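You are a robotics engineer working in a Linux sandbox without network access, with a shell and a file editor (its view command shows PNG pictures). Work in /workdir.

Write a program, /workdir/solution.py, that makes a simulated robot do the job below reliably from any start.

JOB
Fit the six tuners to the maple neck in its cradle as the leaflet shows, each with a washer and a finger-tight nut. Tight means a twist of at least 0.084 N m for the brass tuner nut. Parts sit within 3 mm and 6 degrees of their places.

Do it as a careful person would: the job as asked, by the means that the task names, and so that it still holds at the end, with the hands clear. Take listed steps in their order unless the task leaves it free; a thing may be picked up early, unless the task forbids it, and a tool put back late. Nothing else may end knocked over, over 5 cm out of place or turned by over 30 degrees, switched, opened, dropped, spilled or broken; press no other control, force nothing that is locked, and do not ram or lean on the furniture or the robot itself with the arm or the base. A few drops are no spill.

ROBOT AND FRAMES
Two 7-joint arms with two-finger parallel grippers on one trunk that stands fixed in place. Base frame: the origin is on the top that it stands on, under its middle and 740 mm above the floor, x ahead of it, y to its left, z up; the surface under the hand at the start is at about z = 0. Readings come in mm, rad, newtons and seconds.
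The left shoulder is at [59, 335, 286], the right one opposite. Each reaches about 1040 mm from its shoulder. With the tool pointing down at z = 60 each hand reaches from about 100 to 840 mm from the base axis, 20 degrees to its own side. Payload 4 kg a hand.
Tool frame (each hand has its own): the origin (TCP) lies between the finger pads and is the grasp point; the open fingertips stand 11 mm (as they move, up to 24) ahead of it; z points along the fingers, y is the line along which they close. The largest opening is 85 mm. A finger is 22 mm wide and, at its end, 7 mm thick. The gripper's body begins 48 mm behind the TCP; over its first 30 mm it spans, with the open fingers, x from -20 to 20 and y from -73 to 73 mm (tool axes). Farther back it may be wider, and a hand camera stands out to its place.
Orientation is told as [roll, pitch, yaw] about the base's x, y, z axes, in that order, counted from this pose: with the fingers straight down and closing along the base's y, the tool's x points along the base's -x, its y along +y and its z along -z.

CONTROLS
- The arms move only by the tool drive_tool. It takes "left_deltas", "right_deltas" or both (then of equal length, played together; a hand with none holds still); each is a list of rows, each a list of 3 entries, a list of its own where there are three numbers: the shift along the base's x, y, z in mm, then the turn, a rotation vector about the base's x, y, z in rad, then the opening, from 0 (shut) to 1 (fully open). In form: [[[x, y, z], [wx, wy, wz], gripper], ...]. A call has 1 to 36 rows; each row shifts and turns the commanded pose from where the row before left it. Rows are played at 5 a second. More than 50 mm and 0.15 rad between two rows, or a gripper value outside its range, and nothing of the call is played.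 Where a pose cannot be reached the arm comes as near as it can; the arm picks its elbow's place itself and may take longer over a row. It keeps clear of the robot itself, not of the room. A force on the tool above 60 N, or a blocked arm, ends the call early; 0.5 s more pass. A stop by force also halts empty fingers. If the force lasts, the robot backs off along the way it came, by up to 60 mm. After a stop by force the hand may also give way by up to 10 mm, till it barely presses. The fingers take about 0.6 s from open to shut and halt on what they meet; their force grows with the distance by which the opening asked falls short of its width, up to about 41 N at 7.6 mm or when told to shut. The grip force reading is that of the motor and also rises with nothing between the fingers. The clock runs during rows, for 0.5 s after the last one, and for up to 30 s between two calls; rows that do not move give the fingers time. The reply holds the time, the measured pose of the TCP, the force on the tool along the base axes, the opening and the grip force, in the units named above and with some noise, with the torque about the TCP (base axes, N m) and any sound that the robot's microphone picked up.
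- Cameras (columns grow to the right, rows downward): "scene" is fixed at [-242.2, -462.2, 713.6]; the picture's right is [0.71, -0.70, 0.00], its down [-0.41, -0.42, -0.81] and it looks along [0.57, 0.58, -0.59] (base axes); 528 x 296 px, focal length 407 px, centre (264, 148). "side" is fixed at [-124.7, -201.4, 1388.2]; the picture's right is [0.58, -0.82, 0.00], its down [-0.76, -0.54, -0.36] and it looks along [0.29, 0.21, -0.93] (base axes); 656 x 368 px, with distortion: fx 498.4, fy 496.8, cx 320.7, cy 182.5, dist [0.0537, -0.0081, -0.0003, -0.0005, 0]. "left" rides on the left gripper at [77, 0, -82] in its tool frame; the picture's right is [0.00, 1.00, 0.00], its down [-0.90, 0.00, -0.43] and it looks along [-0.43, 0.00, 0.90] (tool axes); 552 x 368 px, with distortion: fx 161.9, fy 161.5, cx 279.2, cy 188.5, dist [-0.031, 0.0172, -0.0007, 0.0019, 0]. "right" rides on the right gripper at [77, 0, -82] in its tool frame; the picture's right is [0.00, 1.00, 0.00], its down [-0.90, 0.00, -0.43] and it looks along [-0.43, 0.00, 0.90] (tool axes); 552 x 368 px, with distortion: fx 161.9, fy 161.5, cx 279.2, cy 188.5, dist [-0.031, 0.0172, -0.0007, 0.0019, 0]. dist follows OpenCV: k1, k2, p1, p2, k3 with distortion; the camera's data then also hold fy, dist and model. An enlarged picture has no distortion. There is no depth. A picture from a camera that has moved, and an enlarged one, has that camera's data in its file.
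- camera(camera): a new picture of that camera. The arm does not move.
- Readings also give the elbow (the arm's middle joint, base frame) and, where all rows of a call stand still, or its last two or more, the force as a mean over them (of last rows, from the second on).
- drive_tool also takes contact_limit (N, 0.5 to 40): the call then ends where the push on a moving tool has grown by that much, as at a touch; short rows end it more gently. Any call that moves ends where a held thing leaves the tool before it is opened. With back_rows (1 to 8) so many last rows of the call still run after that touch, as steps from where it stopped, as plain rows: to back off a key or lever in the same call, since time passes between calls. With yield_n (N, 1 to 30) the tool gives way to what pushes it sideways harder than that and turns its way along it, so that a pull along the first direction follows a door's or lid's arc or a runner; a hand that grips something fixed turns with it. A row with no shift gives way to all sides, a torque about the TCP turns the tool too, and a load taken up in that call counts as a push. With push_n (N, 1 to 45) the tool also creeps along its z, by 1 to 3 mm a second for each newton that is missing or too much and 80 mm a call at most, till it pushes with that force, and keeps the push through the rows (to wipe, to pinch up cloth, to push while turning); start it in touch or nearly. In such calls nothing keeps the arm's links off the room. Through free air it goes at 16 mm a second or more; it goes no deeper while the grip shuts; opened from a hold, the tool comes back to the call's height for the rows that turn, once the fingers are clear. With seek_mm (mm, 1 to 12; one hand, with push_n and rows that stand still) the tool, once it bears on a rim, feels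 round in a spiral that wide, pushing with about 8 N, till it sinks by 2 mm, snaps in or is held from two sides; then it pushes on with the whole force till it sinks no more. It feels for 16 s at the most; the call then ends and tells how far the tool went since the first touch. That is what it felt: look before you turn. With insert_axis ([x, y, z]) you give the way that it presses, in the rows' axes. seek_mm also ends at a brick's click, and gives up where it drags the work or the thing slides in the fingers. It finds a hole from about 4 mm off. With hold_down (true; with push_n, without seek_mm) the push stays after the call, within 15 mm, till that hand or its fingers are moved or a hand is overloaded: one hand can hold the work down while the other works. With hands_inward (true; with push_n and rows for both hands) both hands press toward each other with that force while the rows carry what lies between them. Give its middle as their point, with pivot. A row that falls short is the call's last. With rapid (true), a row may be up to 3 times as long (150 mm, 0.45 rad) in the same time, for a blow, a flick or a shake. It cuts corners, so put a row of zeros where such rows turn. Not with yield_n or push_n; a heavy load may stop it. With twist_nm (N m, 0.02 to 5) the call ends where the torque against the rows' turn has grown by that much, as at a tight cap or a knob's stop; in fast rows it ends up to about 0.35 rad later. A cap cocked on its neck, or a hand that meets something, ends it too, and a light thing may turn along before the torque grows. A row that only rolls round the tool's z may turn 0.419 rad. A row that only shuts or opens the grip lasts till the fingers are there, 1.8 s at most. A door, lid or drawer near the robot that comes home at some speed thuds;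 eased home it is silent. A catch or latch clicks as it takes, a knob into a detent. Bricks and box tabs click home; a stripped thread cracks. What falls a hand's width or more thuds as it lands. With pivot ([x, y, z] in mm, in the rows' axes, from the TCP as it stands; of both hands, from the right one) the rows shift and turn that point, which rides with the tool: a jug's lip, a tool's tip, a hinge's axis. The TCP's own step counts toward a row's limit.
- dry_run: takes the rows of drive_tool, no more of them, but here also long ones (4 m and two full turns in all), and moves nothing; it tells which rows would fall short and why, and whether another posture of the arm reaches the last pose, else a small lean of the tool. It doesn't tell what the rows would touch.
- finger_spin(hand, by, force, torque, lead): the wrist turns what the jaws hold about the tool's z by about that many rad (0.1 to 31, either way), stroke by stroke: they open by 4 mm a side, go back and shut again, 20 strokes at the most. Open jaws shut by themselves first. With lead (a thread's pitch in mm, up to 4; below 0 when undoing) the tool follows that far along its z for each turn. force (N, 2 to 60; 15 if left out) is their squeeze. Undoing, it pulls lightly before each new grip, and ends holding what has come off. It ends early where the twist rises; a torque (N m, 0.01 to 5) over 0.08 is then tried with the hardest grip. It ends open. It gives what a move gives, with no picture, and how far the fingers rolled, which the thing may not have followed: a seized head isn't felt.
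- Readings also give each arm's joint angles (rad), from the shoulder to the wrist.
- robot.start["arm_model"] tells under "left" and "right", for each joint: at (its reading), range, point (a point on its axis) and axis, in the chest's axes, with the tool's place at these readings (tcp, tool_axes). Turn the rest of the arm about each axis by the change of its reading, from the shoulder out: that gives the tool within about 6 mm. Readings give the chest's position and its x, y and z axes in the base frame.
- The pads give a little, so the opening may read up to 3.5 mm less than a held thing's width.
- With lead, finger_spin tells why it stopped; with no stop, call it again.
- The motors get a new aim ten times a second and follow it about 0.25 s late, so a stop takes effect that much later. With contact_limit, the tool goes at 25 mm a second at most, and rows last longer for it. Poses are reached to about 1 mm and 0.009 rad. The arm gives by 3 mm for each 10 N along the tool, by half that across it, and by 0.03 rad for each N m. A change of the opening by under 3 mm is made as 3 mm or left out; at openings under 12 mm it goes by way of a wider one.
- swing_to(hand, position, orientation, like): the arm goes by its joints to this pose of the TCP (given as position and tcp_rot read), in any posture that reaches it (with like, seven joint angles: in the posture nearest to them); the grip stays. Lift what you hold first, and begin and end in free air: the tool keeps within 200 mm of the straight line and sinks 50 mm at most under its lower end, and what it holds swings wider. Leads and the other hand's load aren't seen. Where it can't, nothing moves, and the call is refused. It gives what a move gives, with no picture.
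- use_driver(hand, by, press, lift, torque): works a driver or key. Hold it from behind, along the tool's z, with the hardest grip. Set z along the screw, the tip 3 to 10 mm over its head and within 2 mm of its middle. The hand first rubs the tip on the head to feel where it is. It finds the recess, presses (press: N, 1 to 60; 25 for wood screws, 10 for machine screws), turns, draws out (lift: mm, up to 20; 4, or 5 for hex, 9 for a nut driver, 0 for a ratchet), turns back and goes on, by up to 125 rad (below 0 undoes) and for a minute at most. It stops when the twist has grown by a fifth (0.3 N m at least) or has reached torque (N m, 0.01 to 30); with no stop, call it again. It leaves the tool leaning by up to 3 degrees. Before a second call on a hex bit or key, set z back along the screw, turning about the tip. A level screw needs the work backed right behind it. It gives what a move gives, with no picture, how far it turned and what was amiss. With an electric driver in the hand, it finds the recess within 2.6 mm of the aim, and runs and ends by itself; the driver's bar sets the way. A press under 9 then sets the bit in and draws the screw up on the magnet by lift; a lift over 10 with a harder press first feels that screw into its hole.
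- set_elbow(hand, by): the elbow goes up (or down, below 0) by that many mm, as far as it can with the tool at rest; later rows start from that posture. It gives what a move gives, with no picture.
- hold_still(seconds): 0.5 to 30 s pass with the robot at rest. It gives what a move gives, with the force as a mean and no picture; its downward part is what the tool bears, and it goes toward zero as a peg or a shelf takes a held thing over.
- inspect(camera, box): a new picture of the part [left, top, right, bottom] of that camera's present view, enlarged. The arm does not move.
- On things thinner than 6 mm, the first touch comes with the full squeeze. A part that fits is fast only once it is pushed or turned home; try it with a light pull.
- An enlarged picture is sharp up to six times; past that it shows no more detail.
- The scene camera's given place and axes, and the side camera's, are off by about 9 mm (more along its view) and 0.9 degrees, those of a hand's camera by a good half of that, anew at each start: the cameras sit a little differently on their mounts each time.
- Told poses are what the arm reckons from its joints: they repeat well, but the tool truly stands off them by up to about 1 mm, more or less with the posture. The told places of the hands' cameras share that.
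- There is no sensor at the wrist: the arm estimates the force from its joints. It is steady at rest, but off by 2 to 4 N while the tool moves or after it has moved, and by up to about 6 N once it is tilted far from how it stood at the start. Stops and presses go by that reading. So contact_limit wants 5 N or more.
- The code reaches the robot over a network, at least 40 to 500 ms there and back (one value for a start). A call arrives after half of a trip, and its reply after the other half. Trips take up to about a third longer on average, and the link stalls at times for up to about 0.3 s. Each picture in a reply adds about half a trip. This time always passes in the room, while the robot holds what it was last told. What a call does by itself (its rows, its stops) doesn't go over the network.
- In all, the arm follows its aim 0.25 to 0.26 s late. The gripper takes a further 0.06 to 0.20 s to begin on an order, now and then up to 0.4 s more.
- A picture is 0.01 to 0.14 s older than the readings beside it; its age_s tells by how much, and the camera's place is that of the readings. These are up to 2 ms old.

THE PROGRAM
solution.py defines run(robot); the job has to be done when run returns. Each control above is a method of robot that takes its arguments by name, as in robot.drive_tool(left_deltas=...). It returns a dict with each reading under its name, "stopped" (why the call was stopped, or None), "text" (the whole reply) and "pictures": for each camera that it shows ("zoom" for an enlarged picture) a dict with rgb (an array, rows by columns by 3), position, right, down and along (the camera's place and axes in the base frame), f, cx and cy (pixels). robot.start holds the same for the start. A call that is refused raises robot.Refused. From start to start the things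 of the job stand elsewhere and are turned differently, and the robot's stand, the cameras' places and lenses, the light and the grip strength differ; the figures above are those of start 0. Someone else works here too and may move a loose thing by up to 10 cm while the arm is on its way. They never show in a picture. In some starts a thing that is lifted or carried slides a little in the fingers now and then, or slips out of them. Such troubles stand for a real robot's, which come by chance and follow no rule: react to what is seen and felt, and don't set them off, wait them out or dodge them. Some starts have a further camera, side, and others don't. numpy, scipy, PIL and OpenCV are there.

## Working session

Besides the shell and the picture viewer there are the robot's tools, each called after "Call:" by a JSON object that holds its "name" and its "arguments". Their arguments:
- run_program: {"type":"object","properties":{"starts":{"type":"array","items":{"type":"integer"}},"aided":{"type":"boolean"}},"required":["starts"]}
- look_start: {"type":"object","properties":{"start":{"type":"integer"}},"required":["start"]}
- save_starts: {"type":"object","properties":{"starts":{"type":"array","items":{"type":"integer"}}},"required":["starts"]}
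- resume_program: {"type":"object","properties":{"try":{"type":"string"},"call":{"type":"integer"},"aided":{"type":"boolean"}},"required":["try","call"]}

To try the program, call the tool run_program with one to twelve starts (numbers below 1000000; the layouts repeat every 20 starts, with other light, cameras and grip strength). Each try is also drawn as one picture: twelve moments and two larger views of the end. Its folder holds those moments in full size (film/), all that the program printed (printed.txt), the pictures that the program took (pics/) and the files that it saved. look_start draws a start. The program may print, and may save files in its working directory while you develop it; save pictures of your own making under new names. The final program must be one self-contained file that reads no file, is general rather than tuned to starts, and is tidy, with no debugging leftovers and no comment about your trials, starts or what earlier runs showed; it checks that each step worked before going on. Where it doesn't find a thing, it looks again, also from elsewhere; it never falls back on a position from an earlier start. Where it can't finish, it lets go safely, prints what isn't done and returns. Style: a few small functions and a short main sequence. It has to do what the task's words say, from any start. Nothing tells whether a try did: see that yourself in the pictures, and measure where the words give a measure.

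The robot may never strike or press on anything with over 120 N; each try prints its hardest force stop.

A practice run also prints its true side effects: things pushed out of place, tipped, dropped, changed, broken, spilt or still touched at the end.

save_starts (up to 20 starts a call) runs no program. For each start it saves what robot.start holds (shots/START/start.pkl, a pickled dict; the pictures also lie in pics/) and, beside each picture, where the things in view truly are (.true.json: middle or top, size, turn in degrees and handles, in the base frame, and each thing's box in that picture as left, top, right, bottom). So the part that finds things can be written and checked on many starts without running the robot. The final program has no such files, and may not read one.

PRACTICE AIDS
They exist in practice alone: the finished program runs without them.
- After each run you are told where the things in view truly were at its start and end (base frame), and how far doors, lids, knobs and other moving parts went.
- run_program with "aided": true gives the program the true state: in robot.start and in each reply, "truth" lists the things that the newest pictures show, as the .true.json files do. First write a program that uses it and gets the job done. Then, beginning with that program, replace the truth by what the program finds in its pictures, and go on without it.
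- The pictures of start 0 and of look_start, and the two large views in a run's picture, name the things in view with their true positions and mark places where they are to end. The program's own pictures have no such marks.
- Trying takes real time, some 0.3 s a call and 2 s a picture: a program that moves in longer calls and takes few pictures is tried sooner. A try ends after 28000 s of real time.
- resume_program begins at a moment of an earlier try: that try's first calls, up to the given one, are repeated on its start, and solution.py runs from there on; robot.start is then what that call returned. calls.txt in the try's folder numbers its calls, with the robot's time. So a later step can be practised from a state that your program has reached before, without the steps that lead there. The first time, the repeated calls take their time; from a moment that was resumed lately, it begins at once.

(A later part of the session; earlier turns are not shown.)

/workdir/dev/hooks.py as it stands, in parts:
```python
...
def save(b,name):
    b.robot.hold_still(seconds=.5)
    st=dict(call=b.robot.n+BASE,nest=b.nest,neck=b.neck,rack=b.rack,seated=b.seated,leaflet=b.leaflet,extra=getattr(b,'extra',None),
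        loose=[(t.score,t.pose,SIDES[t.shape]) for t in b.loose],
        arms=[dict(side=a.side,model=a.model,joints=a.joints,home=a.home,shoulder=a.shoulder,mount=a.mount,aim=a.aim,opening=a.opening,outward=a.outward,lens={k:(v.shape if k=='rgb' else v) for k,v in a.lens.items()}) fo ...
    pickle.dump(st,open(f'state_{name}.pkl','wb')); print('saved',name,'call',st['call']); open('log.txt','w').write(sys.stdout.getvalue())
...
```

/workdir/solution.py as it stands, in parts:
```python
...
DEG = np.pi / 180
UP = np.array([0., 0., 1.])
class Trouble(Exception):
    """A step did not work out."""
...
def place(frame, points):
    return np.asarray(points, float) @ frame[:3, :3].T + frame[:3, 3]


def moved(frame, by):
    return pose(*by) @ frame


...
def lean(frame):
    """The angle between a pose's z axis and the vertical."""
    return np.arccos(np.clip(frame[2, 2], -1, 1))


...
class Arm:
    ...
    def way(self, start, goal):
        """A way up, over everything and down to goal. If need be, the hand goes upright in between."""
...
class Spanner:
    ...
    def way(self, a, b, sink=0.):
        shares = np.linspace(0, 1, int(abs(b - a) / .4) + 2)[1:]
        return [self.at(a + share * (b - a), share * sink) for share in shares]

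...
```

```bash
cd /workdir; cat src/f_find.py src/g_tuners.py
```

```text
# ---------------------------------------------------------------- finding things

ON_MAT = np.array([3, 3, 0, .1, 0, 0])  # how far a fit may go from its start
NEARLY = np.array([2, 2, 1, .005, 0, 0])
UPRIGHT = np.array([2, 2, .2, .1, .003, .003])
FREELY = np.array([3, 3, 3, .1, .1, .1])
LOOSELY = np.array([3, 3, 3, .15, .15, .15])
BODIES = {tuner_body(side): side for side in (TREBLE, BASS)}
TUNERS = {side: tuner_shape(side) for side in (TREBLE, BASS)}
FALLEN = {side: fallen_shape(side) for side in (TREBLE, BASS)}
SIDES = {shape: side for shapes in (TUNERS, FALLEN) for side, shape in shapes.items()}
CELLS = [np.array([x, y, 7.]) for x in range(-20, 600, 130) for y in range(-130, 1000, 130)]
CORNERS = list(itertools.product((-70, 70), (-70, 70), [0]))  # of a cell
LOOKS = None, 2., 4.  # the headings from which to look: the handiest, then others


def turned(frame, degrees):
    """The frame, turned about the vertical by each of these angles."""
    return [pose(*frame[:3, 3], angle * DEG) @ moved(frame, -frame[:3, 3]) for angle in degrees]


def find(view, shape, guesses, reach=9., spread=NEARLY, others=()):
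    """The best match for a shape within reach of the guessed poses; other pictures may help to refine it."""
    level = pose(*place(guesses[0], shape(view.eye(guesses[0]))[:, 0]).mean(0))
    found = search(view, [(shape, guess) for guess in guesses], level, reach)
    return fit([view, *others], shape, found[0].pose, spread) if found else Sighting(0, guesses[0], shape)


def find_tuners(view, point, reach, count=1):
    """Upright tuners within reach of point."""
    level = pose(*point[:2], 7)
    guesses = [(body, guess @ pose(-18, 0, -7)) for body in BODIES for guess in turned(level, range(0, 360, 6))]
    found = [fit([view], TUNERS[BODIES[match.shape]], match.pose, ON_MAT)
             for match in search(view, guesses, level, reach, count) if match.score > .33]
    return sorted(found, key=score_of, reverse=True)


def sweep(arm, start, heading):
    """Looks the mat over, outward from start; yields each cell with a picture of it."""
    cells = [cell for cell in CELLS if 70 < norm((cell - arm.shoulder)[:2]) < 720]
    while cells:
        first = min(cells, key=lambda cell: norm(cell[:2] - start[:2]))
        near = [cell for cell in cells if norm(cell - first) < 200]
        shown = [first]
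        with suppress(Trouble):
            view = look(arm, (first + 2 * np.mean(near, 0)) / 3, 275, 400, heading)
            shown += [cell for cell in cells if cell is not first and view.shows(view.pixels(pose(*cell), CORNERS)).all()]
            yield from ((cell, view) for cell in shown)
        cells = [cell for cell in cells if not any(cell is other for other in shown)]


def better(old, new, least):
    return new if new.score > (old.score if old else least) else old


def survey(bench):
    """Finds the nest, the neck, the rack and the tuners."""
    nest = neck = rack = None
    for heading in LOOKS:
        for cell, view in sweep(bench.left, np.array([250., 0.]), heading):
            nest = better(nest, find(view, nest_shape, turned(pose(*cell[:2], 20), range(-12, 13, 3)), 95, ON_MAT), .6)
            neck = better(neck, find(view, head_shape, turned(pose(*cell[:2], 14.5), range(-30, 31, 3)), 95, ON_MAT), .7)
            rack = better(rack, find(view, rack_shape, turned(pose(*cell[:2], 21.6), range(-14, 15)), 95, ON_MAT), .6)
            note_tuners(bench, find_tuners(view, cell, 95, 3))
        if nest and neck and rack and len(bench.loose) >= 6:
            bench.nest, bench.neck, bench.rack = nest.pose, neck.pose, rack.pose
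            bench.leaflet = neck.pose[0, 3] + 58, nest.pose[1, 3] + 70
            return
    raise Trouble('the cradle, the neck, the rack or a tuner is not to be seen')


def find_again(bench, name, shape, frames, size):
    """Finds a large thing afresh near one of the frames, from high up and then from right over it."""
    bench.left.opening = FULL
    for heading in LOOKS:
        with suppress(Trouble):
            view = look(bench.left, frames[0][:3, 3], 275, 480, heading)
            rough = max((find(view, shape, turned(frame, np.arange(-42, 43, 1.5)), 125, ON_MAT) for frame in frames),
                        key=score_of)
            view = look(bench.left, rough.pose[:3, 3], 220, size, heading)
            spread = ON_MAT if np.allclose(rough.pose[2], frames[0][2]) else 2 * FREELY
            seen = find(view, shape, turned(rough.pose, (-1, 0, 1)), 50, spread)
            print('   again %.2f %.2f' % (rough.score, seen.score), six(seen.pose))  #D
            if seen.score > .6:
                return seen.pose
    raise Trouble(f'the {name} is not to be seen')


def look_round(arm, point, size):
    """Close pictures of point, from over it and from two sides, so that heights can be told."""
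    views = [look(arm, point, 110, size)]
    sides = [moved(arm.aim, arm.aim[:3, :2] @ by * [1, 1, 0]) for by in ((70, 0), (20, 65), (20, -65), (-50, 0))]
    for side in itertools.islice(filter(arm.may_reach, sides), 2):
        arm.travel(side)
        views.append(arm.view(point, size))
    return views


def hunt(bench, near, spot, size):
    """Looks for a lost part, outward from near. spot gives the matches within some reach of a point in pictures."""
    arm = bench.left
    arm.opening = FULL
    cells = [np.array([x, y, 0]) + (*near[:2], 10) for x in range(-780, 781, 130) for y in range(-780, 781, 130)]
    cells = [cell for cell in cells if -240 < cell[0] < bench.leaflet[0] + 110 and cell[1] < bench.nest[1, 3] + 490
             and norm((cell - arm.shoulder)[:2]) < 780]
    while bench.looks:
        for cell in sorted(cells, key=lambda cell: norm(cell[:2] - near[:2])):
            with suppress(Trouble):
                for rough in spot([look(arm, cell, 200, 240, bench.looks[0])], cell, 95):
                    point = middle_of(rough)
                    close = spot(look_round(arm, point, size), point, 20)
                    print('   hunt %.2f' % rough.score, six(rough.pose), *['%.2f %s' % (c.score, six(c.pose)) for c in close[:1]])  #D
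                    if close:
                        return close[0]
        bench.looks.pop(0)
    raise Trouble('a part is lost')


def middle_of(sighting):
    return place(sighting.pose, sighting.shape(np.array([50., 60., 200.]))[:, 0].mean(0))


def distinct(sightings, least, distance=25.):
    """The good sightings, best first, and of those in one place only the best."""
    best = []
    for seen in sorted(sightings, key=score_of, reverse=True):
        if seen.score > least and all(norm(middle_of(seen) - middle_of(other)) > distance for other in best):
            best.append(seen)
    return best


def note_tuners(bench, sightings):
    for new in sightings:
        twins = [old for old in bench.loose if apart(old.pose @ pose(18), new.pose @ pose(18)) < 22]
        if new.score > max([.54] + [old.score for old in twins]):
            bench.loose = [old for old in bench.loose if not any(old is twin for twin in twins)] + [new]



# ---------------------------------------------------------------- tuners

POST_OPENING = 26.
POST_GRIPS = [tool((0, 0, 13 + 11 * abs(np.sin(tilt * DEG))), heading, tilt * DEG)
              for heading in HEADINGS for tilt in (0, 9, -9, 15, -15, 21, -21, 27, -27, 33, -33)]
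SEATING_GRIPS = [grip for grip in POST_GRIPS if np.cos(yaw_of(grip)) < .3]  # the camera sees the key
ATTITUDES = [pose(pitch=np.arccos(1 - (k + .5) / 110)) @ pose(yaw=2.4 * k) @ inv(pose(*MIDDLE))
             for k in range(200)]  # evenly spread, all but upside down
JIGGLES = [pose(*MIDDLE, *turn) @ inv(pose(*MIDDLE)) for turn in .17 * np.r_[np.eye(3), -np.eye(3)]]
HOLDS = [  # post, key and housing: a point on each, the axes along which the jaws may close on it, their opening
    ((0, 0, 28), (1, 1, 0), 20), ((35, 6, 5.5), (0, 0, 1), 18), ((2, 1.5, 5.5), (0, 1, 0), 32),
    ((35, 6, 5.5), (0, 1, 0), 32), ((0, 0, 42), (1, 1, 0), 18)]
NUDGES = [(0, 0), (.6, 0), (0, .7), (0, -.7), (-.7, 0), (.8, .8), (.8, -.8), (-.8, .8), (-.8, -.8), (1.4, 0)]


def stands_at(tuner, goal):
    """Whether a sighting shows the tuner upright at goal."""
    ends = [(0, 0, 0), (0, 0, 45), (35, 0, 0)]
    return tuner.score > .5 and norm(place(tuner.pose, ends) - place(goal, ends), axis=1).max() < 3.3


def sight_tuner(view, shape, guess, others=()):
    """A closer look at a tuner that may lean."""
    leans = [(0, 0), (.25, 0), (-.25, 0), (0, .25), (0, -.25)]
    found = [find(view, shape, [guess @ pose(0, 0, 12, 0, *by) @ pose(z=-12)], 9, FREELY, others) for by in leans]
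    return max(found, key=lambda seen: seen.score - .15 * lean(inv(guess) @ seen.pose))


def sight_held(view, shape, guess):
    """A look at a tuner in the fingers or in a pocket, which may have slid."""
    kept, slid = find(view, shape, [guess], 9, UPRIGHT), sight_tuner(view, shape, guess)
    return slid if slid.score > kept.score + .06 else kept


def parts_of(tuner):
    return [(tuner.pose @ np.diag([1, SIDES[tuner.shape], 1, 1]), *part) for part in PARTS]


def underside(tuner):
    """The point right under a tuner's middle, as low as its lowest part."""
    lowest = place(parts_of(tuner)[0][0], np.concatenate([KEY, HOUSING, KNOB]))[:, 2].min()
    return np.r_[place(tuner.pose, MIDDLE)[:2], lowest]


def match_tuners(view, point, reach, attitudes):
    """Yields rough matches for a tuner near point, however it lies, in groups by place and the best first."""
    x, y, z = view.eye(pose(*point[:2], 20))
    facing = pose(*point[:2], 20, np.arctan2(y, x), np.arctan2(np.hypot(x, y), z))
    frames, matches = [facing @ pose(yaw=angle * DEG) for angle in range(0, 360, 10)], []
    for shape, attitude in itertools.product(FALLEN.values(), attitudes):
        edges = shape(view.eye(facing @ attitude))
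        found = search(view, [(lambda eye: edges, frame @ attitude) for frame in frames], facing, reach, 3)
        matches += [match._replace(shape=shape) for match in found if match.score > .25]
    matches.sort(key=score_of, reverse=True)
    while matches:
        here = [norm((match.pose - matches[0].pose) @ (*MIDDLE, 1)) < 30 for match in matches]
        yield list(itertools.compress(matches, here))
        matches = list(itertools.compress(matches, np.logical_not(here)))


def refine_tuner(views, match):
    """Fits a match in the first picture, and takes its height from the others."""
    seen = fit(views[:1], match.shape, match.pose, LOOSELY, 2)
    if len(views) == 1:
        return seen
    middle = place(seen.pose, MIDDLE)
    ray = views[0].camera[:3, 3] - middle
    starts = [moved(seen.pose, ray * (z - middle[2]) / ray[2]) for z in range(4, 56, 3)]
    start = max(starts, key=lambda start: sum(clarity(view, seen.shape, start) for view in views[1:]))
    seen = fit(views, seen.shape, start, LOOSELY, 2)
    return seen._replace(score=seen.score * (underside(seen)[2] > -4 and lean(seen.pose) < 150 * DEG))


def if_standing(views, tuner):
    """Fits a tuner anew if it stands, or nearly so."""
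    shape, (x, y, z) = TUNERS[SIDES[tuner.shape]], tuner.pose[:3, 3]
    if lean(tuner.pose) < 7 * DEG and z < 2.5:
        return fit(views, shape, pose(x, y, 0, yaw_of(tuner.pose)), ON_MAT)
    return fit(views, shape, tuner.pose, FREELY) if lean(tuner.pose) < 25 * DEG else tuner


def spot_tuners(bench, views, point, reach):
    """Tuners near point that are not yet known."""
    known = bench.loose + [Sighting(1, pocket, TUNERS[key[0]]) for key, pocket in bench.seated.items()]
    for view, tuner in itertools.product(views, known):
        for frame, low, high in parts_of(tuner):
            view.hide(frame, *zip(low - 1.5, high + 1.5))
    if len(views) == 1:
        groups = itertools.islice(match_tuners(views[0], point, reach, ATTITUDES[::2]), 3)
        return distinct([refine_tuner(views, match) for group in groups for match in group[:8]], .48)
    found = [refine_tuner(views, match) for match in next(match_tuners(views[0], point, reach, ATTITUDES), [])[:40]]
    for _ in range(2):
        for seen in distinct(found, .4, 0)[:3]:
            found += [refine_tuner(views, seen._replace(pose=seen.pose @ jiggle)) for jiggle in JIGGLES]
    return [if_standing(views, tuner) for tuner in distinct(found, .46)]


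def count_tuners(bench, near):
    """Checks which pockets are filled, and looks for the tuners that are missing."""
    bench.left.opening = FULL
    view = look(bench.left, bench.nest[:3, 3], 130, 170)
    nest = find(view, nest_shape, [bench.nest], 9, ON_MAT)
    if nest.score > .4:
        bench.nest = nest.pose
    bench.seated = {key: pocket for key, pocket in pockets(bench).items()
                    if stands_at(sight_held(view, TUNERS[key[0]], pocket), pocket)}
    print('count: nest %.2f' % nest.score, list(bench.seated), len(bench.loose))  #D
    while len(bench.seated) + len(bench.loose) < 6:
        tuner = hunt(bench, near, partial(spot_tuners, bench), 180)
        filled = {key: pocket for key, pocket in pockets(bench).items()
                  if tuner.shape is TUNERS[key[0]] and stands_at(tuner, pocket)}
        bench.seated.update(filled)
        bench.loose += [] if filled else [tuner]


def pockets(bench):
    return {key: bench.nest @ seat for key, seat in SEATS.items()}


def clear_grips(bench, tuner, grips, opening):
    return [grip for grip in grips if is_clear(bench, tuner.pose @ grip, opening, parts_of(tuner))]


def take_tuner(arm, tuner, grip, opening):
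    """Picks a tuner up; gives its pose in the hand."""
    arm.bench.tried.append(tuner.pose @ grip)
    arm.opening = opening
    arm.bench.use(arm).travel(moved(tuner.pose @ grip, UP * 45))
    on_mat = abs(tuner.pose[2, 3]) + lean(tuner.pose) < .01
    seen = find(arm.view(place(tuner.pose, MIDDLE), 90 if on_mat else 150), tuner.shape, [tuner.pose], 12, ON_MAT if on_mat else NEARLY)
    print('   pick %.2f' % seen.score, six(inv(tuner.pose) @ seen.pose))  #D
    if seen.score < .3:
        raise Trouble('a tuner is not where it was')
    goal = seen.pose @ grip
    arm.move(moved(goal, UP * 36))
    if arm.drive(straight(arm.aim, goal, 4 if on_mat else 1.4), contact_limit=10) and arm.pose[2, 3] > goal[2, 3] + 4:
        raise Trouble('the fingers met something beside a tuner')
    held = inv(arm.pose) @ seen.pose
    arm.grip(0)
    print('   width', arm.width)  #D
    if not 2 < arm.width < opening - 5:
        raise Trouble('the fingers missed a tuner')
    return held


def seat_tuner(arm, shape, held, pocket):
    """Carries the tuner to its pocket and lowers it in."""
    bench, aim = arm.bench, pocket
    arm.travel(moved(pocket @ inv(held), UP * 12))
    for nudge in NUDGES:
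        view = arm.view(pocket[:3, 3], 130)
        seen = sight_held(view, shape, arm.pose @ held)
        nest = find(view, nest_shape, [bench.nest])
        print('   in hand %.2f' % seen.score, six(inv(arm.pose @ held) @ seen.pose), 'nest %.2f' % nest.score, six(inv(bench.nest) @ nest.pose)[:3])  #D
        if seen.score < .28:
            raise Trouble('a tuner has slid in the fingers')
        held = inv(arm.pose) @ seen.pose
        if nest.score > .4:
            aim = nest.pose @ inv(bench.nest) @ pocket
        arm.move(aim @ pose(*nudge, 9) @ inv(held))
        short = arm.feel(aim @ pose(*nudge, -2) @ inv(held))
        print('   short %.1f' % short)  #D
        if short < 4.8:
            break
        arm.rise(6)
    else:
        raise Trouble('a tuner does not go into its pocket')
    arm.grip(POST_OPENING)
    arm.rise(45)
    seen = sight_tuner(arm.view(place(pocket, MIDDLE), 90), shape, aim)
    print('   set %.2f' % seen.score, six(inv(aim) @ seen.pose))  #D
    if not stands_at(seen, aim):
        raise Trouble('a tuner does not stand in its pocket')


def relocate(bench, tuner, grips, goals, opening=POST_OPENING):
    """Sets a tuner down at one of the goals on the mat; tells whether there is a way to do that."""
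    chosen = plan(bench, tuner.pose, clear_grips(bench, tuner, grips, opening), goals)
    if not chosen:
        return False
    arm, grip, goal = chosen
    print('relocate', opening, six(tuner.pose), arm.side, tsix(tuner.pose @ grip), '->', tsix(goal @ grip))  #D
    aim = goal @ inv(take_tuner(arm, tuner, grip, opening))
    arm.travel(moved(aim, UP * 14))
    arm.feel(moved(aim, UP * -8))
    arm.grip(opening + 8)
    arm.rise(45)
    return True


def fetch(bench, tuner):
    """Grips a tuner wherever the fingers find room, and leaves it where the hand can move more freely."""
    spots = sorted(bench.bare_spots(tuner.pose[:3, 3]), key=lambda spot: abs(norm(spot - bench.left.shoulder) - 500) // 70)
    goals = [pose(*spot, yaw) @ moved(tuner.pose, -underside(tuner)) for spot in spots[:40] for yaw in HEADINGS[3::3]]
    frame = parts_of(tuner)[0][0]
    for depth, square, (point, across, opening) in itertools.product((7, 3), (.96, .8), HOLDS):
        hands = [tool(place(frame, point) + UP * (11 * abs(np.sin(tilt)) - depth), heading, tilt)
                 for heading in HEADINGS for tilt in np.arange(-36, 37, 12) * DEG]
        grips = [inv(tuner.pose) @ hand for hand in hands if norm(hand[:3, 1] @ frame[:3, :3] * across) > square]
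        if relocate(bench, tuner, grips, goals, opening):
            return
    bench.tried.clear()
    raise Trouble('a tuner is out of reach')


def set_upright(bench, tuner):
    """Takes a fallen tuner across its post, and tips it up till it drops onto its base."""
    post = tuner.pose[:3, 2]
    bearing = np.arctan2(post[1], post[0])
    grips = [inv(tuner.pose) @ tool(place(tuner.pose, (0, 0, 16 + 11 * np.cos(tilt))) + UP * (11 * np.sin(tilt) - depth),
                                    bearing + np.pi * (way < 0), way * tilt)
             for depth in (8, 5) for tilt in np.arange(0, 61, 10) * DEG for way in (1, -1)]
    tipped = pose(pitch=15 * DEG - lean(tuner.pose)) @ pose(yaw=-bearing) @ tuner.pose
    tipped[:3, 3] = UP * 3
    spots = bench.bare_spots(tuner.pose[:3, 3])
    return relocate(bench, tuner, grips, [pose(*spot, bearing + yaw) @ tipped for spot in spots[::2] for yaw in HEADINGS[::2]])


def stopovers(bench, goals):
    """Places on the mat from which a tuner can be taken to one of the goals."""
    seatings = [(arm, grip) for grip in sorted(SEATING_GRIPS, key=lambda grip: abs(tilt_of(grip)))
                for arm in bench.arms if any(arm.may_reach(goal @ grip) for goal in goals)][:8]
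    stops = [pose(*spot, yaw) for spot in bench.bare_spots(bench.nest[:3, 3])[:60] for yaw in HEADINGS[::4]]
    return [stop for stop in stops if sum(arm.may_reach(stop @ grip) for arm, grip in seatings) > len(seatings) / 2]


def fit_tuner(bench, tuner):
    """Takes the tuner to a pocket, or else to where it can be gripped better."""
    if tuner.shape in FALLEN.values():
        return set_upright(bench, tuner) or fetch(bench, tuner)
    free = {key: pocket for key, pocket in pockets(bench).items()
            if tuner.shape is TUNERS[key[0]] and key not in bench.seated}
    chosen = plan(bench, tuner.pose, clear_grips(bench, tuner, SEATING_GRIPS, POST_OPENING), free.values())
    if not chosen:
        return relocate(bench, tuner, POST_GRIPS, stopovers(bench, free.values())) or fetch(bench, tuner)
    arm, grip, pocket = chosen
    print('tuner', six(tuner.pose)[:4], arm.side, tsix(grip)[3:5], six(pocket)[:4])  #D
    seat_tuner(arm, tuner.shape, take_tuner(arm, tuner, grip, POST_OPENING), pocket)
    bench.seated.update({key: pocket for key in free if free[key] is pocket})


def fit_tuners(bench):
    count_tuners(bench, bench.nest[:3, 3])
    for _ in range(30):
        if len(bench.seated) == 6:
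            return
        bench.loose.sort(key=lambda tuner: (tuner.shape in TUNERS.values(), apart(tuner.pose, bench.nest)))
        succeeds(fit_tuner, bench, bench.loose.pop(0))
        if len(bench.seated) + len(bench.loose) < 6 or not bench.loose:
            count_tuners(bench, bench.latest.aim[:3, 3])
    raise Trouble('a tuner cannot be brought into its pocket')
```

```bash
cd /workdir; cat src/h_neck.py src/k_tighten.py src/m_main.py; cat dev/ev.sh; cat dev/build.py
```

```text
# ---------------------------------------------------------------- the neck

NECK_LIFT = 105.  # with the headstock's face this high, the neck clears the posts even if it sags
IN_HANDS = np.array([2, 2, 2, .01, .01, .01])


def neck_grip(y, heading, tilt, depth=6.):
    return tool((0, y, 11 * abs(np.sin(tilt * DEG)) - depth), heading * DEG, tilt * DEG, 74 if y > -90 else 48)


HEAD_GRIPS = [neck_grip(-21, -90, tilt, depth) for tilt in range(-15, 16, 5) for depth in (12.5, 6)] + [
    neck_grip(y, -90, tilt) for y in range(-110, -201, -30) for tilt in range(20, 36, 5)]
HEEL_GRIPS = [neck_grip(y, heading, tilt)
              for y in range(-440, -279, 40) for heading in (90, -90) for tilt in range(-24, 25, 12)]


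def lifted(neck):
    return moved(neck, UP * (NECK_LIFT - neck[2, 3]))


def cradled(nest):
    """The neck's pose in the cradle."""
    return nest @ pose(0, 1.5, 19.5)


def plan_neck(bench):
    """A grip for each hand, with which both can take the neck all the way."""
    stops = [bench.neck, *straight(lifted(bench.neck), lifted(cradled(bench.nest)), 60), cradled(bench.nest)]

    def cost(grips):
        head, heel = grips
        blocked = sum(not is_clear(bench, bench.neck @ grip, FULL) for grip in grips)
        leaning = 2 * abs(tilt_of(head)) + 3 * abs(tilt_of(heel))
        return (heel[1, 3] - 2 * head[1, 3] + 10 * head[2, 3]) / 100 + leaning + 10 * blocked

    def works(grips):
        head, heel = (place(grip, HULL[:, :3]) for grip in grips)
        if (norm(head[:, None] - heel, axis=2) - HULL[:, 3:] - HULL[:, 3]).min() < 45:
            return False
        return not any(arm.strain(stop @ grip) for stop in stops for arm, grip in zip(bench.arms, grips))

    grips = cheapest(itertools.product(HEAD_GRIPS, HEEL_GRIPS), cost, works)
    if grips is None:
        raise Trouble('the neck is out of reach')
    return grips


def carry(bench, neck, goal, stride=25., **options):
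    """Moves both hands so that the neck between them goes from its pose to goal."""
    way = straight(neck, goal, stride)
    return bench.drive({arm: [step @ inv(neck) @ arm.aim for step in way] for arm in bench.arms}, **options)


def both_grip(bench, opening):
    for arm in bench.arms:
        arm.opening = opening
    bench.drive({arm: [arm.aim] for arm in bench.arms})


def sight_neck(bench):
    """Finds the neck afresh. It may have been moved, or dropped onto something."""
    left, heights = bench.left, np.arange(14.5, 75, 15)
    guesses = [pose(*bench.neck[:2, 3], z, pitch=roll * DEG) for z in heights for roll in (0, 14, -14, 28, -28, 42, -42)]
    head = find_again(bench, 'neck', head_shape, guesses, 200)
    views = [look(left, place(head, (0, y, 0)), 200, 330, 0.) for y in (-20, -160)]
    head = find(views[0], head_shape, [head]).pose
    level = fit(views, neck_shape, pose(*head[:2, 3], 15, yaw_of(head)), ON_MAT)
    askew = max((fit(views, neck_shape, head @ pose(roll=slope), FREELY, 2.5) for slope in np.arange(-2, 3) * .04),
                key=score_of)
    print('neck %.2f' % level.score, six(level.pose), '%.2f' % askew.score, six(askew.pose))  #D
    bench.neck = level.pose if level.score > askew.score - .1 else askew.pose


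def aim_at_posts(bench, grip):
    """Looks at the nest as the left hand will stand over it; gives the neck's goal."""
    left = bench.use(bench.left)
    left.travel(lifted(cradled(bench.nest)) @ grip)
    nest = find(left.view(bench.nest[:3, 3], 170), nest_shape, [bench.nest])
    print('   nest %.2f' % nest.score, six(inv(bench.nest) @ nest.pose))  #D
    return cradled(nest.pose if nest.score > .35 else bench.nest)


def take_neck(bench, grips):
    """Grips the neck with both hands; gives its pose in the left one."""
    left, hands = bench.left, dict(zip(bench.arms, grips))
    for arm, grip in hands.items():
        arm.opening = FULL
        arm.travel(moved(bench.neck @ grip, UP * 45))
    seen = find(left.view(place(bench.neck, (0, -20, 0)), 170), head_shape, [bench.neck])
    print('   neck near %.2f' % seen.score, six(inv(bench.neck) @ seen.pose))  #D
    if seen.score < .5:
        raise Trouble('the neck is not where it was')
    for arm, grip in hands.items():
        arm.move(moved(seen.pose @ grip, UP * 30))
    bench.shift(hands, UP * -30, 5, contact_limit=10)
    if max(arm.miss(seen.pose @ grip) for arm, grip in hands.items()) > 4:
        bench.tried += [seen.pose @ grip for grip in grips]
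        raise Trouble('the fingers met something beside the neck')
    held = inv(left.pose) @ seen.pose
    both_grip(bench, 0)
    print('   widths', left.width, bench.right.width)  #D
    if not all(38 < arm.width < 80 for arm in hands):
        raise Trouble('the fingers missed the neck')
    return held


def lower_neck(bench, held, goal):
    """Lowers the held neck over the posts; tells whether it went all the way."""
    left, stages = bench.left, (NECK_LIFT - goal[2, 3], 46, 20, -4)
    carry(bench, left.aim @ held, lifted(goal))
    for height, stop in zip(stages, stages[1:]):
        view = left.view(place(goal, (0, 0, height)), 150)
        seen = max((find(view, head_shape, [moved(left.pose @ held, UP * -sag)], 9, IN_HANDS) for sag in (0, 7, 14)),
                   key=score_of)
        print('   in hand %.2f' % seen.score, six(inv(left.pose @ held) @ seen.pose))  #D
        if seen.score < .4:
            raise Trouble('the neck has slid in the fingers')
        held, begin = inv(left.pose) @ seen.pose, moved(goal, UP * min(height - 3, (seen.pose - goal)[2, 3]))
        carry(bench, left.aim @ held, begin)
        carry(bench, begin, moved(goal, UP * stop), 1.5, contact_limit=12)
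        print('   down', six(inv(goal) @ left.pose @ held))  #D
        if (left.pose @ held - goal)[2, 3] > max(stop, 0) + 2.5:
            carry(bench, left.aim @ held, lifted(left.aim @ held), 5)
            return False
    return True


def move_neck(bench, rest):
    """Takes the neck to the cradle; if it has fallen on the tuners or does not go over them, back to its rest."""
    sight_neck(bench)
    left, grips, fallen = bench.left, plan_neck(bench), apart(bench.neck, bench.nest) < 120
    print('   grips', tsix(grips[0]), tsix(grips[1]))  #D
    goal = aim_at_posts(bench, grips[0])
    held = take_neck(bench, grips)
    try:
        carry(bench, left.aim @ held, lifted(left.aim @ held))
        if fallen or not any(lower_neck(bench, held, goal @ pose(*nudge)) for nudge in NUDGES[:5]):
            carry(bench, left.aim @ held, lifted(rest))
            raise Trouble('the neck has to be set aside')
    finally:
        bench.neck = moved(goal, (left.pose @ held - goal)[:3, 3] * [1, 1, 0])
    both_grip(bench, FULL)
    bench.shift(bench.arms, UP * 60)


def is_cradled(bench):
    goal = cradled(bench.nest)
    bench.left.opening = FULL
    view = look(bench.left, goal[:3, 3], 150, 170)
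    seen = find(view, posts_shape, [goal], 9, IN_HANDS)
    outline = fit([view], outline_shape, seen.pose, NEARLY)
    print('   set %.2f %.2f' % (seen.score, outline.score), six(inv(goal) @ seen.pose))  #D
    if min(seen.score, outline.score) < .45 or norm((outline.pose - goal)[:3, 3]) > 4:
        return False
    bench.neck = moved(goal, (seen.pose - goal)[:3, 3])
    return True


def fit_neck(bench):
    rest = bench.neck
    for _ in range(7):
        succeeds(move_neck, bench, rest)
        if is_cradled(bench):
            return
        if apart(bench.neck, bench.nest) > 120:
            fit_tuners(bench)
    raise Trouble('the neck cannot be brought into the cradle')


# ---------------------------------------------------------------- tightening

SIXTH = 60 * DEG
PITCH = 1.


class Spanner:
    """A hand that works a nut. It swings clockwise about the post, from its start through its stroke."""

    def __init__(self, arm, seat, heading, tilt, stroke):
        self.arm, self.seat, self.stroke, self.angle = arm, seat, stroke, 0.
        self.start = tool((0, 0, -4.8), heading, tilt, NUTS.size)

    def at(self, angle, sink=0.):
        return self.seat @ pose(z=-sink, yaw=-angle) @ self.start

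    def way(self, a, b, sink=0.):
        shares = np.linspace(0, 1, int(abs(b - a) / .4) + 2)[1:]
        return [self.at(a + share * (b - a), share * sink) for share in shares]

    def fits(self):
        way = self.way(0, self.stroke)
        return not any(map(self.arm.strain, way)) and self.arm.reaches(self.at(0), then=way)

    def rise(self):
        self.arm.opening = NUTS.size + 8
        self.arm.bench.use(self.arm).travel(self.at(self.angle, -25))

    def straddle(self, nut):
        """Goes down with the open jaws square to the nut's flats."""
        self.angle = (yaw_of(self.start) - yaw_of(nut)) % SIXTH
        self.arm.move(self.at(self.angle, -18))
        if self.arm.feel(self.at(self.angle)) > 2.5:
            raise Trouble('the jaws do not go down round a nut')

    def turn(self, by, opening):
        """Turns the nut on, as far as the stroke allows; gives the jaws' width."""
        end = min(self.angle + by, self.stroke)
        way = self.way(self.angle, end, .3 + PITCH * (end - self.angle) / (2 * np.pi))
        self.arm.opening, self.angle = opening, end
        if self.arm.drive([self.arm.aim] + way, rapid=True, twist_nm=.9):
            raise Trouble('the hand is held up at a nut')
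        print('     stroke', self.arm.width, self.arm.reading('finger_force'), self.arm.reading('torque')[2], '%.1f' % (self.arm.pose - self.at(end))[2, 3])  #D
        return self.arm.width

    def back(self):
        """Opens and swings back by whole sixths, to the next pair of flats."""
        begin = (self.angle + 1e-6) % SIXTH
        self.arm.opening = NUTS.size + 8
        self.arm.drive([self.arm.aim] + self.way(self.angle, begin), rapid=True)
        self.arm.settle(self.at(begin))
        self.angle = begin

    def run_down(self, turns):
        """Spins the nut with a light grip, by so many turns or till the jaws slip on it."""
        for _ in range(int(turns * 2 * np.pi / self.stroke) + 1):
            width = self.turn(self.stroke, NUTS.size - 3)
            self.back()
            if abs(width - NUTS.size) > .9:
                return

    def snug(self):
        """Turns on with the full grip. The nut is tight once its corners force the jaws apart."""
        narrowest = np.inf
        for _ in range(8):
            if self.angle > self.stroke - .01:
                self.back()
                narrowest = np.inf
            if narrowest == np.inf:
                self.arm.grip(0)
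                narrowest = self.arm.width
            width = self.turn(20 * DEG, 0)
            if narrowest > NUTS.size - 1.5 and width > narrowest + .9:
                return True
            narrowest = min(narrowest, width)
        return False


def spanner_for(bench, seat):
    """The most upright hand that can work a nut, with its longest stroke."""
    for tilt, sixths, arm, heading in itertools.product(TILTS, (4, 3, 2, 1), bench.arms, HEADINGS):
        spanner = Spanner(arm, seat, heading, tilt, sixths * SIXTH)
        if not arm.strain(spanner.at(0)) and spanner.fits():
            return spanner
    raise Trouble('a nut is out of reach')


def tighten(bench, hole):
    spanner = spanner_for(bench, foot_of(bench.neck, hole) @ pose(z=NUTS.seat))
    print('  tighten', spanner.arm.side, tsix(spanner.start)[3:5], round(spanner.stroke / DEG))  #D
    tight = False
    for _ in range(8):
        spanner.rise()
        nut, gap = sight_on_post(spanner.arm, NUTS, hole)
        if tight and gap < 1.5:
            return
        spanner.seat = pose(*nut.pose[:2, 3], spanner.seat[2, 3])
        spanner.straddle(nut.pose)
        if gap > 1.2:
            spanner.run_down(gap / PITCH)
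        else:
            tight = spanner.snug()
            spanner.arm.grip(NUTS.size + 8)
    raise Trouble('a nut does not get tight')


def tighten_nuts(bench):
    for hole in HOLES:
        if not any(succeeds(tighten, bench, hole) for _ in range(3)):
            raise Trouble('a nut cannot be tightened')


# ---------------------------------------------------------------- the job

def get_ready(bench):
    for arm in bench.arms[::-1]:
        for distance in (330, 400, 470):
            arm.park(distance)
            if arm.calibrate():
                break
        else:
            raise Trouble(f'the {arm.side} camera does not show the fingers')
    survey(bench)


def run(robot):
    bench = Bench(robot)
    steps = [('finding the parts', get_ready), ('the tuners', fit_tuners), ('the neck', fit_neck),
             ('the washers', fit_washers), ('the nuts', fit_nuts), ('tightening the nuts', tighten_nuts)]
    while steps and succeeds(steps[0][1], bench):
        save(bench, steps[0][1].__name__)  #D
        steps.pop(0)
    for arm in bench.arms:
        with suppress(Trouble):
            arm.park()
    print('Not done: ' + ', '.join(name for name, _ in steps) if steps else 'All six tuners are fitted.')
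# events from the first washer on
awk '/^washer/{on=1} on' runs/$1/log.txt | grep -v "neck 0\|on post\|^    \[\|^#\|UNW\|peg 0\|again 0\|^saved\|   pick 0.[6-9]\|in hand 0.[6-9]\|short [0-3]\|short -\|width 1[2356]\.\|flat 0.[6-9]\|dragged -\?[01]\.\|corner 0.[6-9].*inside [12][0-9]\.\|hook.* 20 20 " | sed 's/  */ /g; s/\([0-9][0-9]\)\.[0-9]*/\1/g; s/Setback: //; s/ 0 0 \]/]/g' | sed 's/^\(washer\|nut\) \([lr]\)[a-z]* \(\[[^]]*\]\).* \([0-9]*\) [0-9.]*$/\1 \2\3#\4/' | cut -c1-100 | awk '{printf "%s|", $0} END{print ""}' | cut -c1-${2:-3000}
import glob,sys,base64,pickle
def text(extra=(),final=False):
    out=''.join(open(f).read() for f in sorted(glob.glob('/workdir/src/*.py')))
    keep,drop=('  #F','  #D') if final else ('  #D','  #F')
    out='\n'.join(l[:-4] if l.endswith(keep) else l for l in out.split('\n') if not l.endswith(drop))
    for f in extra:
        if f.endswith('.pkl'):
            raw=open(f,'rb').read(); out+='\nSTATE=%r\n'%base64.b64encode(raw); print('resume at call',pickle.loads(raw)['call'])
        else: out+='\n'+open(f).read()
    return out
if __name__=='__main__':
    open('/workdir/solution.py','w').write((text(final=True) if sys.argv[1:]==['final'] else text(sys.argv[1:])).rstrip()+'\n')
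```

```bash
cd /workdir; cat > dev/drop.py <<'EOF'
# lets some rings fall on purpose on their way to the post
DROPS={'washer':[1,0,0,1,0,0],'nut':[0,1,0,1,0,0]}; _put=put_ring; FRESH=[True]
_fs=fit_stray
def fit_stray(bench,kind,ring,hole):
    FRESH[0]=False; return _fs(bench,kind,ring,hole)
_sp=fit_spares
def fit_spares(*a): FRESH[0]=True; return _sp(*a)
def truth(b,name): 
    return [(d['centre'],d['tilt']) for d in b.readings.get('truth',[]) if name in d['name'] and 'tuner' in d['name']]
def put_ring(arm,kind,held,goal):
    b=arm.bench
    if FRESH[0] and DROPS[kind.name] and DROPS[kind.name].pop(0):
        rng=np.random.default_rng(int(b.nest[0,3]*1000)+b.robot.n)
        path=arm.way(arm.aim,moved(goal@inv(held),UP*30))[:36]
        rows=arm.rows(path); k=rng.integers(1,len(rows)); rows=rows[:k+3]
        for r in rows[k:]: r[2]=40/85
        b.readings=b.robot.drive_tool(**{arm.side+'_deltas':rows}); arm.opening=40; arm.aim=arm.pose
        raise Trouble('dropped on purpose at %s'%place(inv(b.nest),path[k][:3,3]).round())
    _put(arm,kind,held,goal)
_stray=find_stray
def find_stray(b,kind,near,spares):
    save(b,'lost%d'%b.robot.n); r=_stray(b,kind,near,spares); print('stray',place(inv(b.nest),r[:3,3])[:2].round(),r[:3,3],round(lean(r)/DEG),[t for t in truth(b,kind.name) if norm(np.subtract(t[0],r[:3,3])[:2])<15]); return r
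_hunt=hunt
def hunt(b,*a):
    b.looks=b.looks[:1]; return _hunt(b,*a)
_succ=succeeds; NF=[0]
def succeeds(step,b,*a):
    if NF[0]>11 or (b.nest is not None and not b.looks): raise RuntimeError('enough')
    r=_succ(step,b,*a); NF[0]+=not r; return r
def tighten_nuts(b): pass
EOF
python3 dev/build.py dev/hooks.py dev/drop.py; python3 -m pyflakes solution.py 2>&1 | head -20; cp -r src src_049
```

```text
python3.13: No module named pyflakes
```

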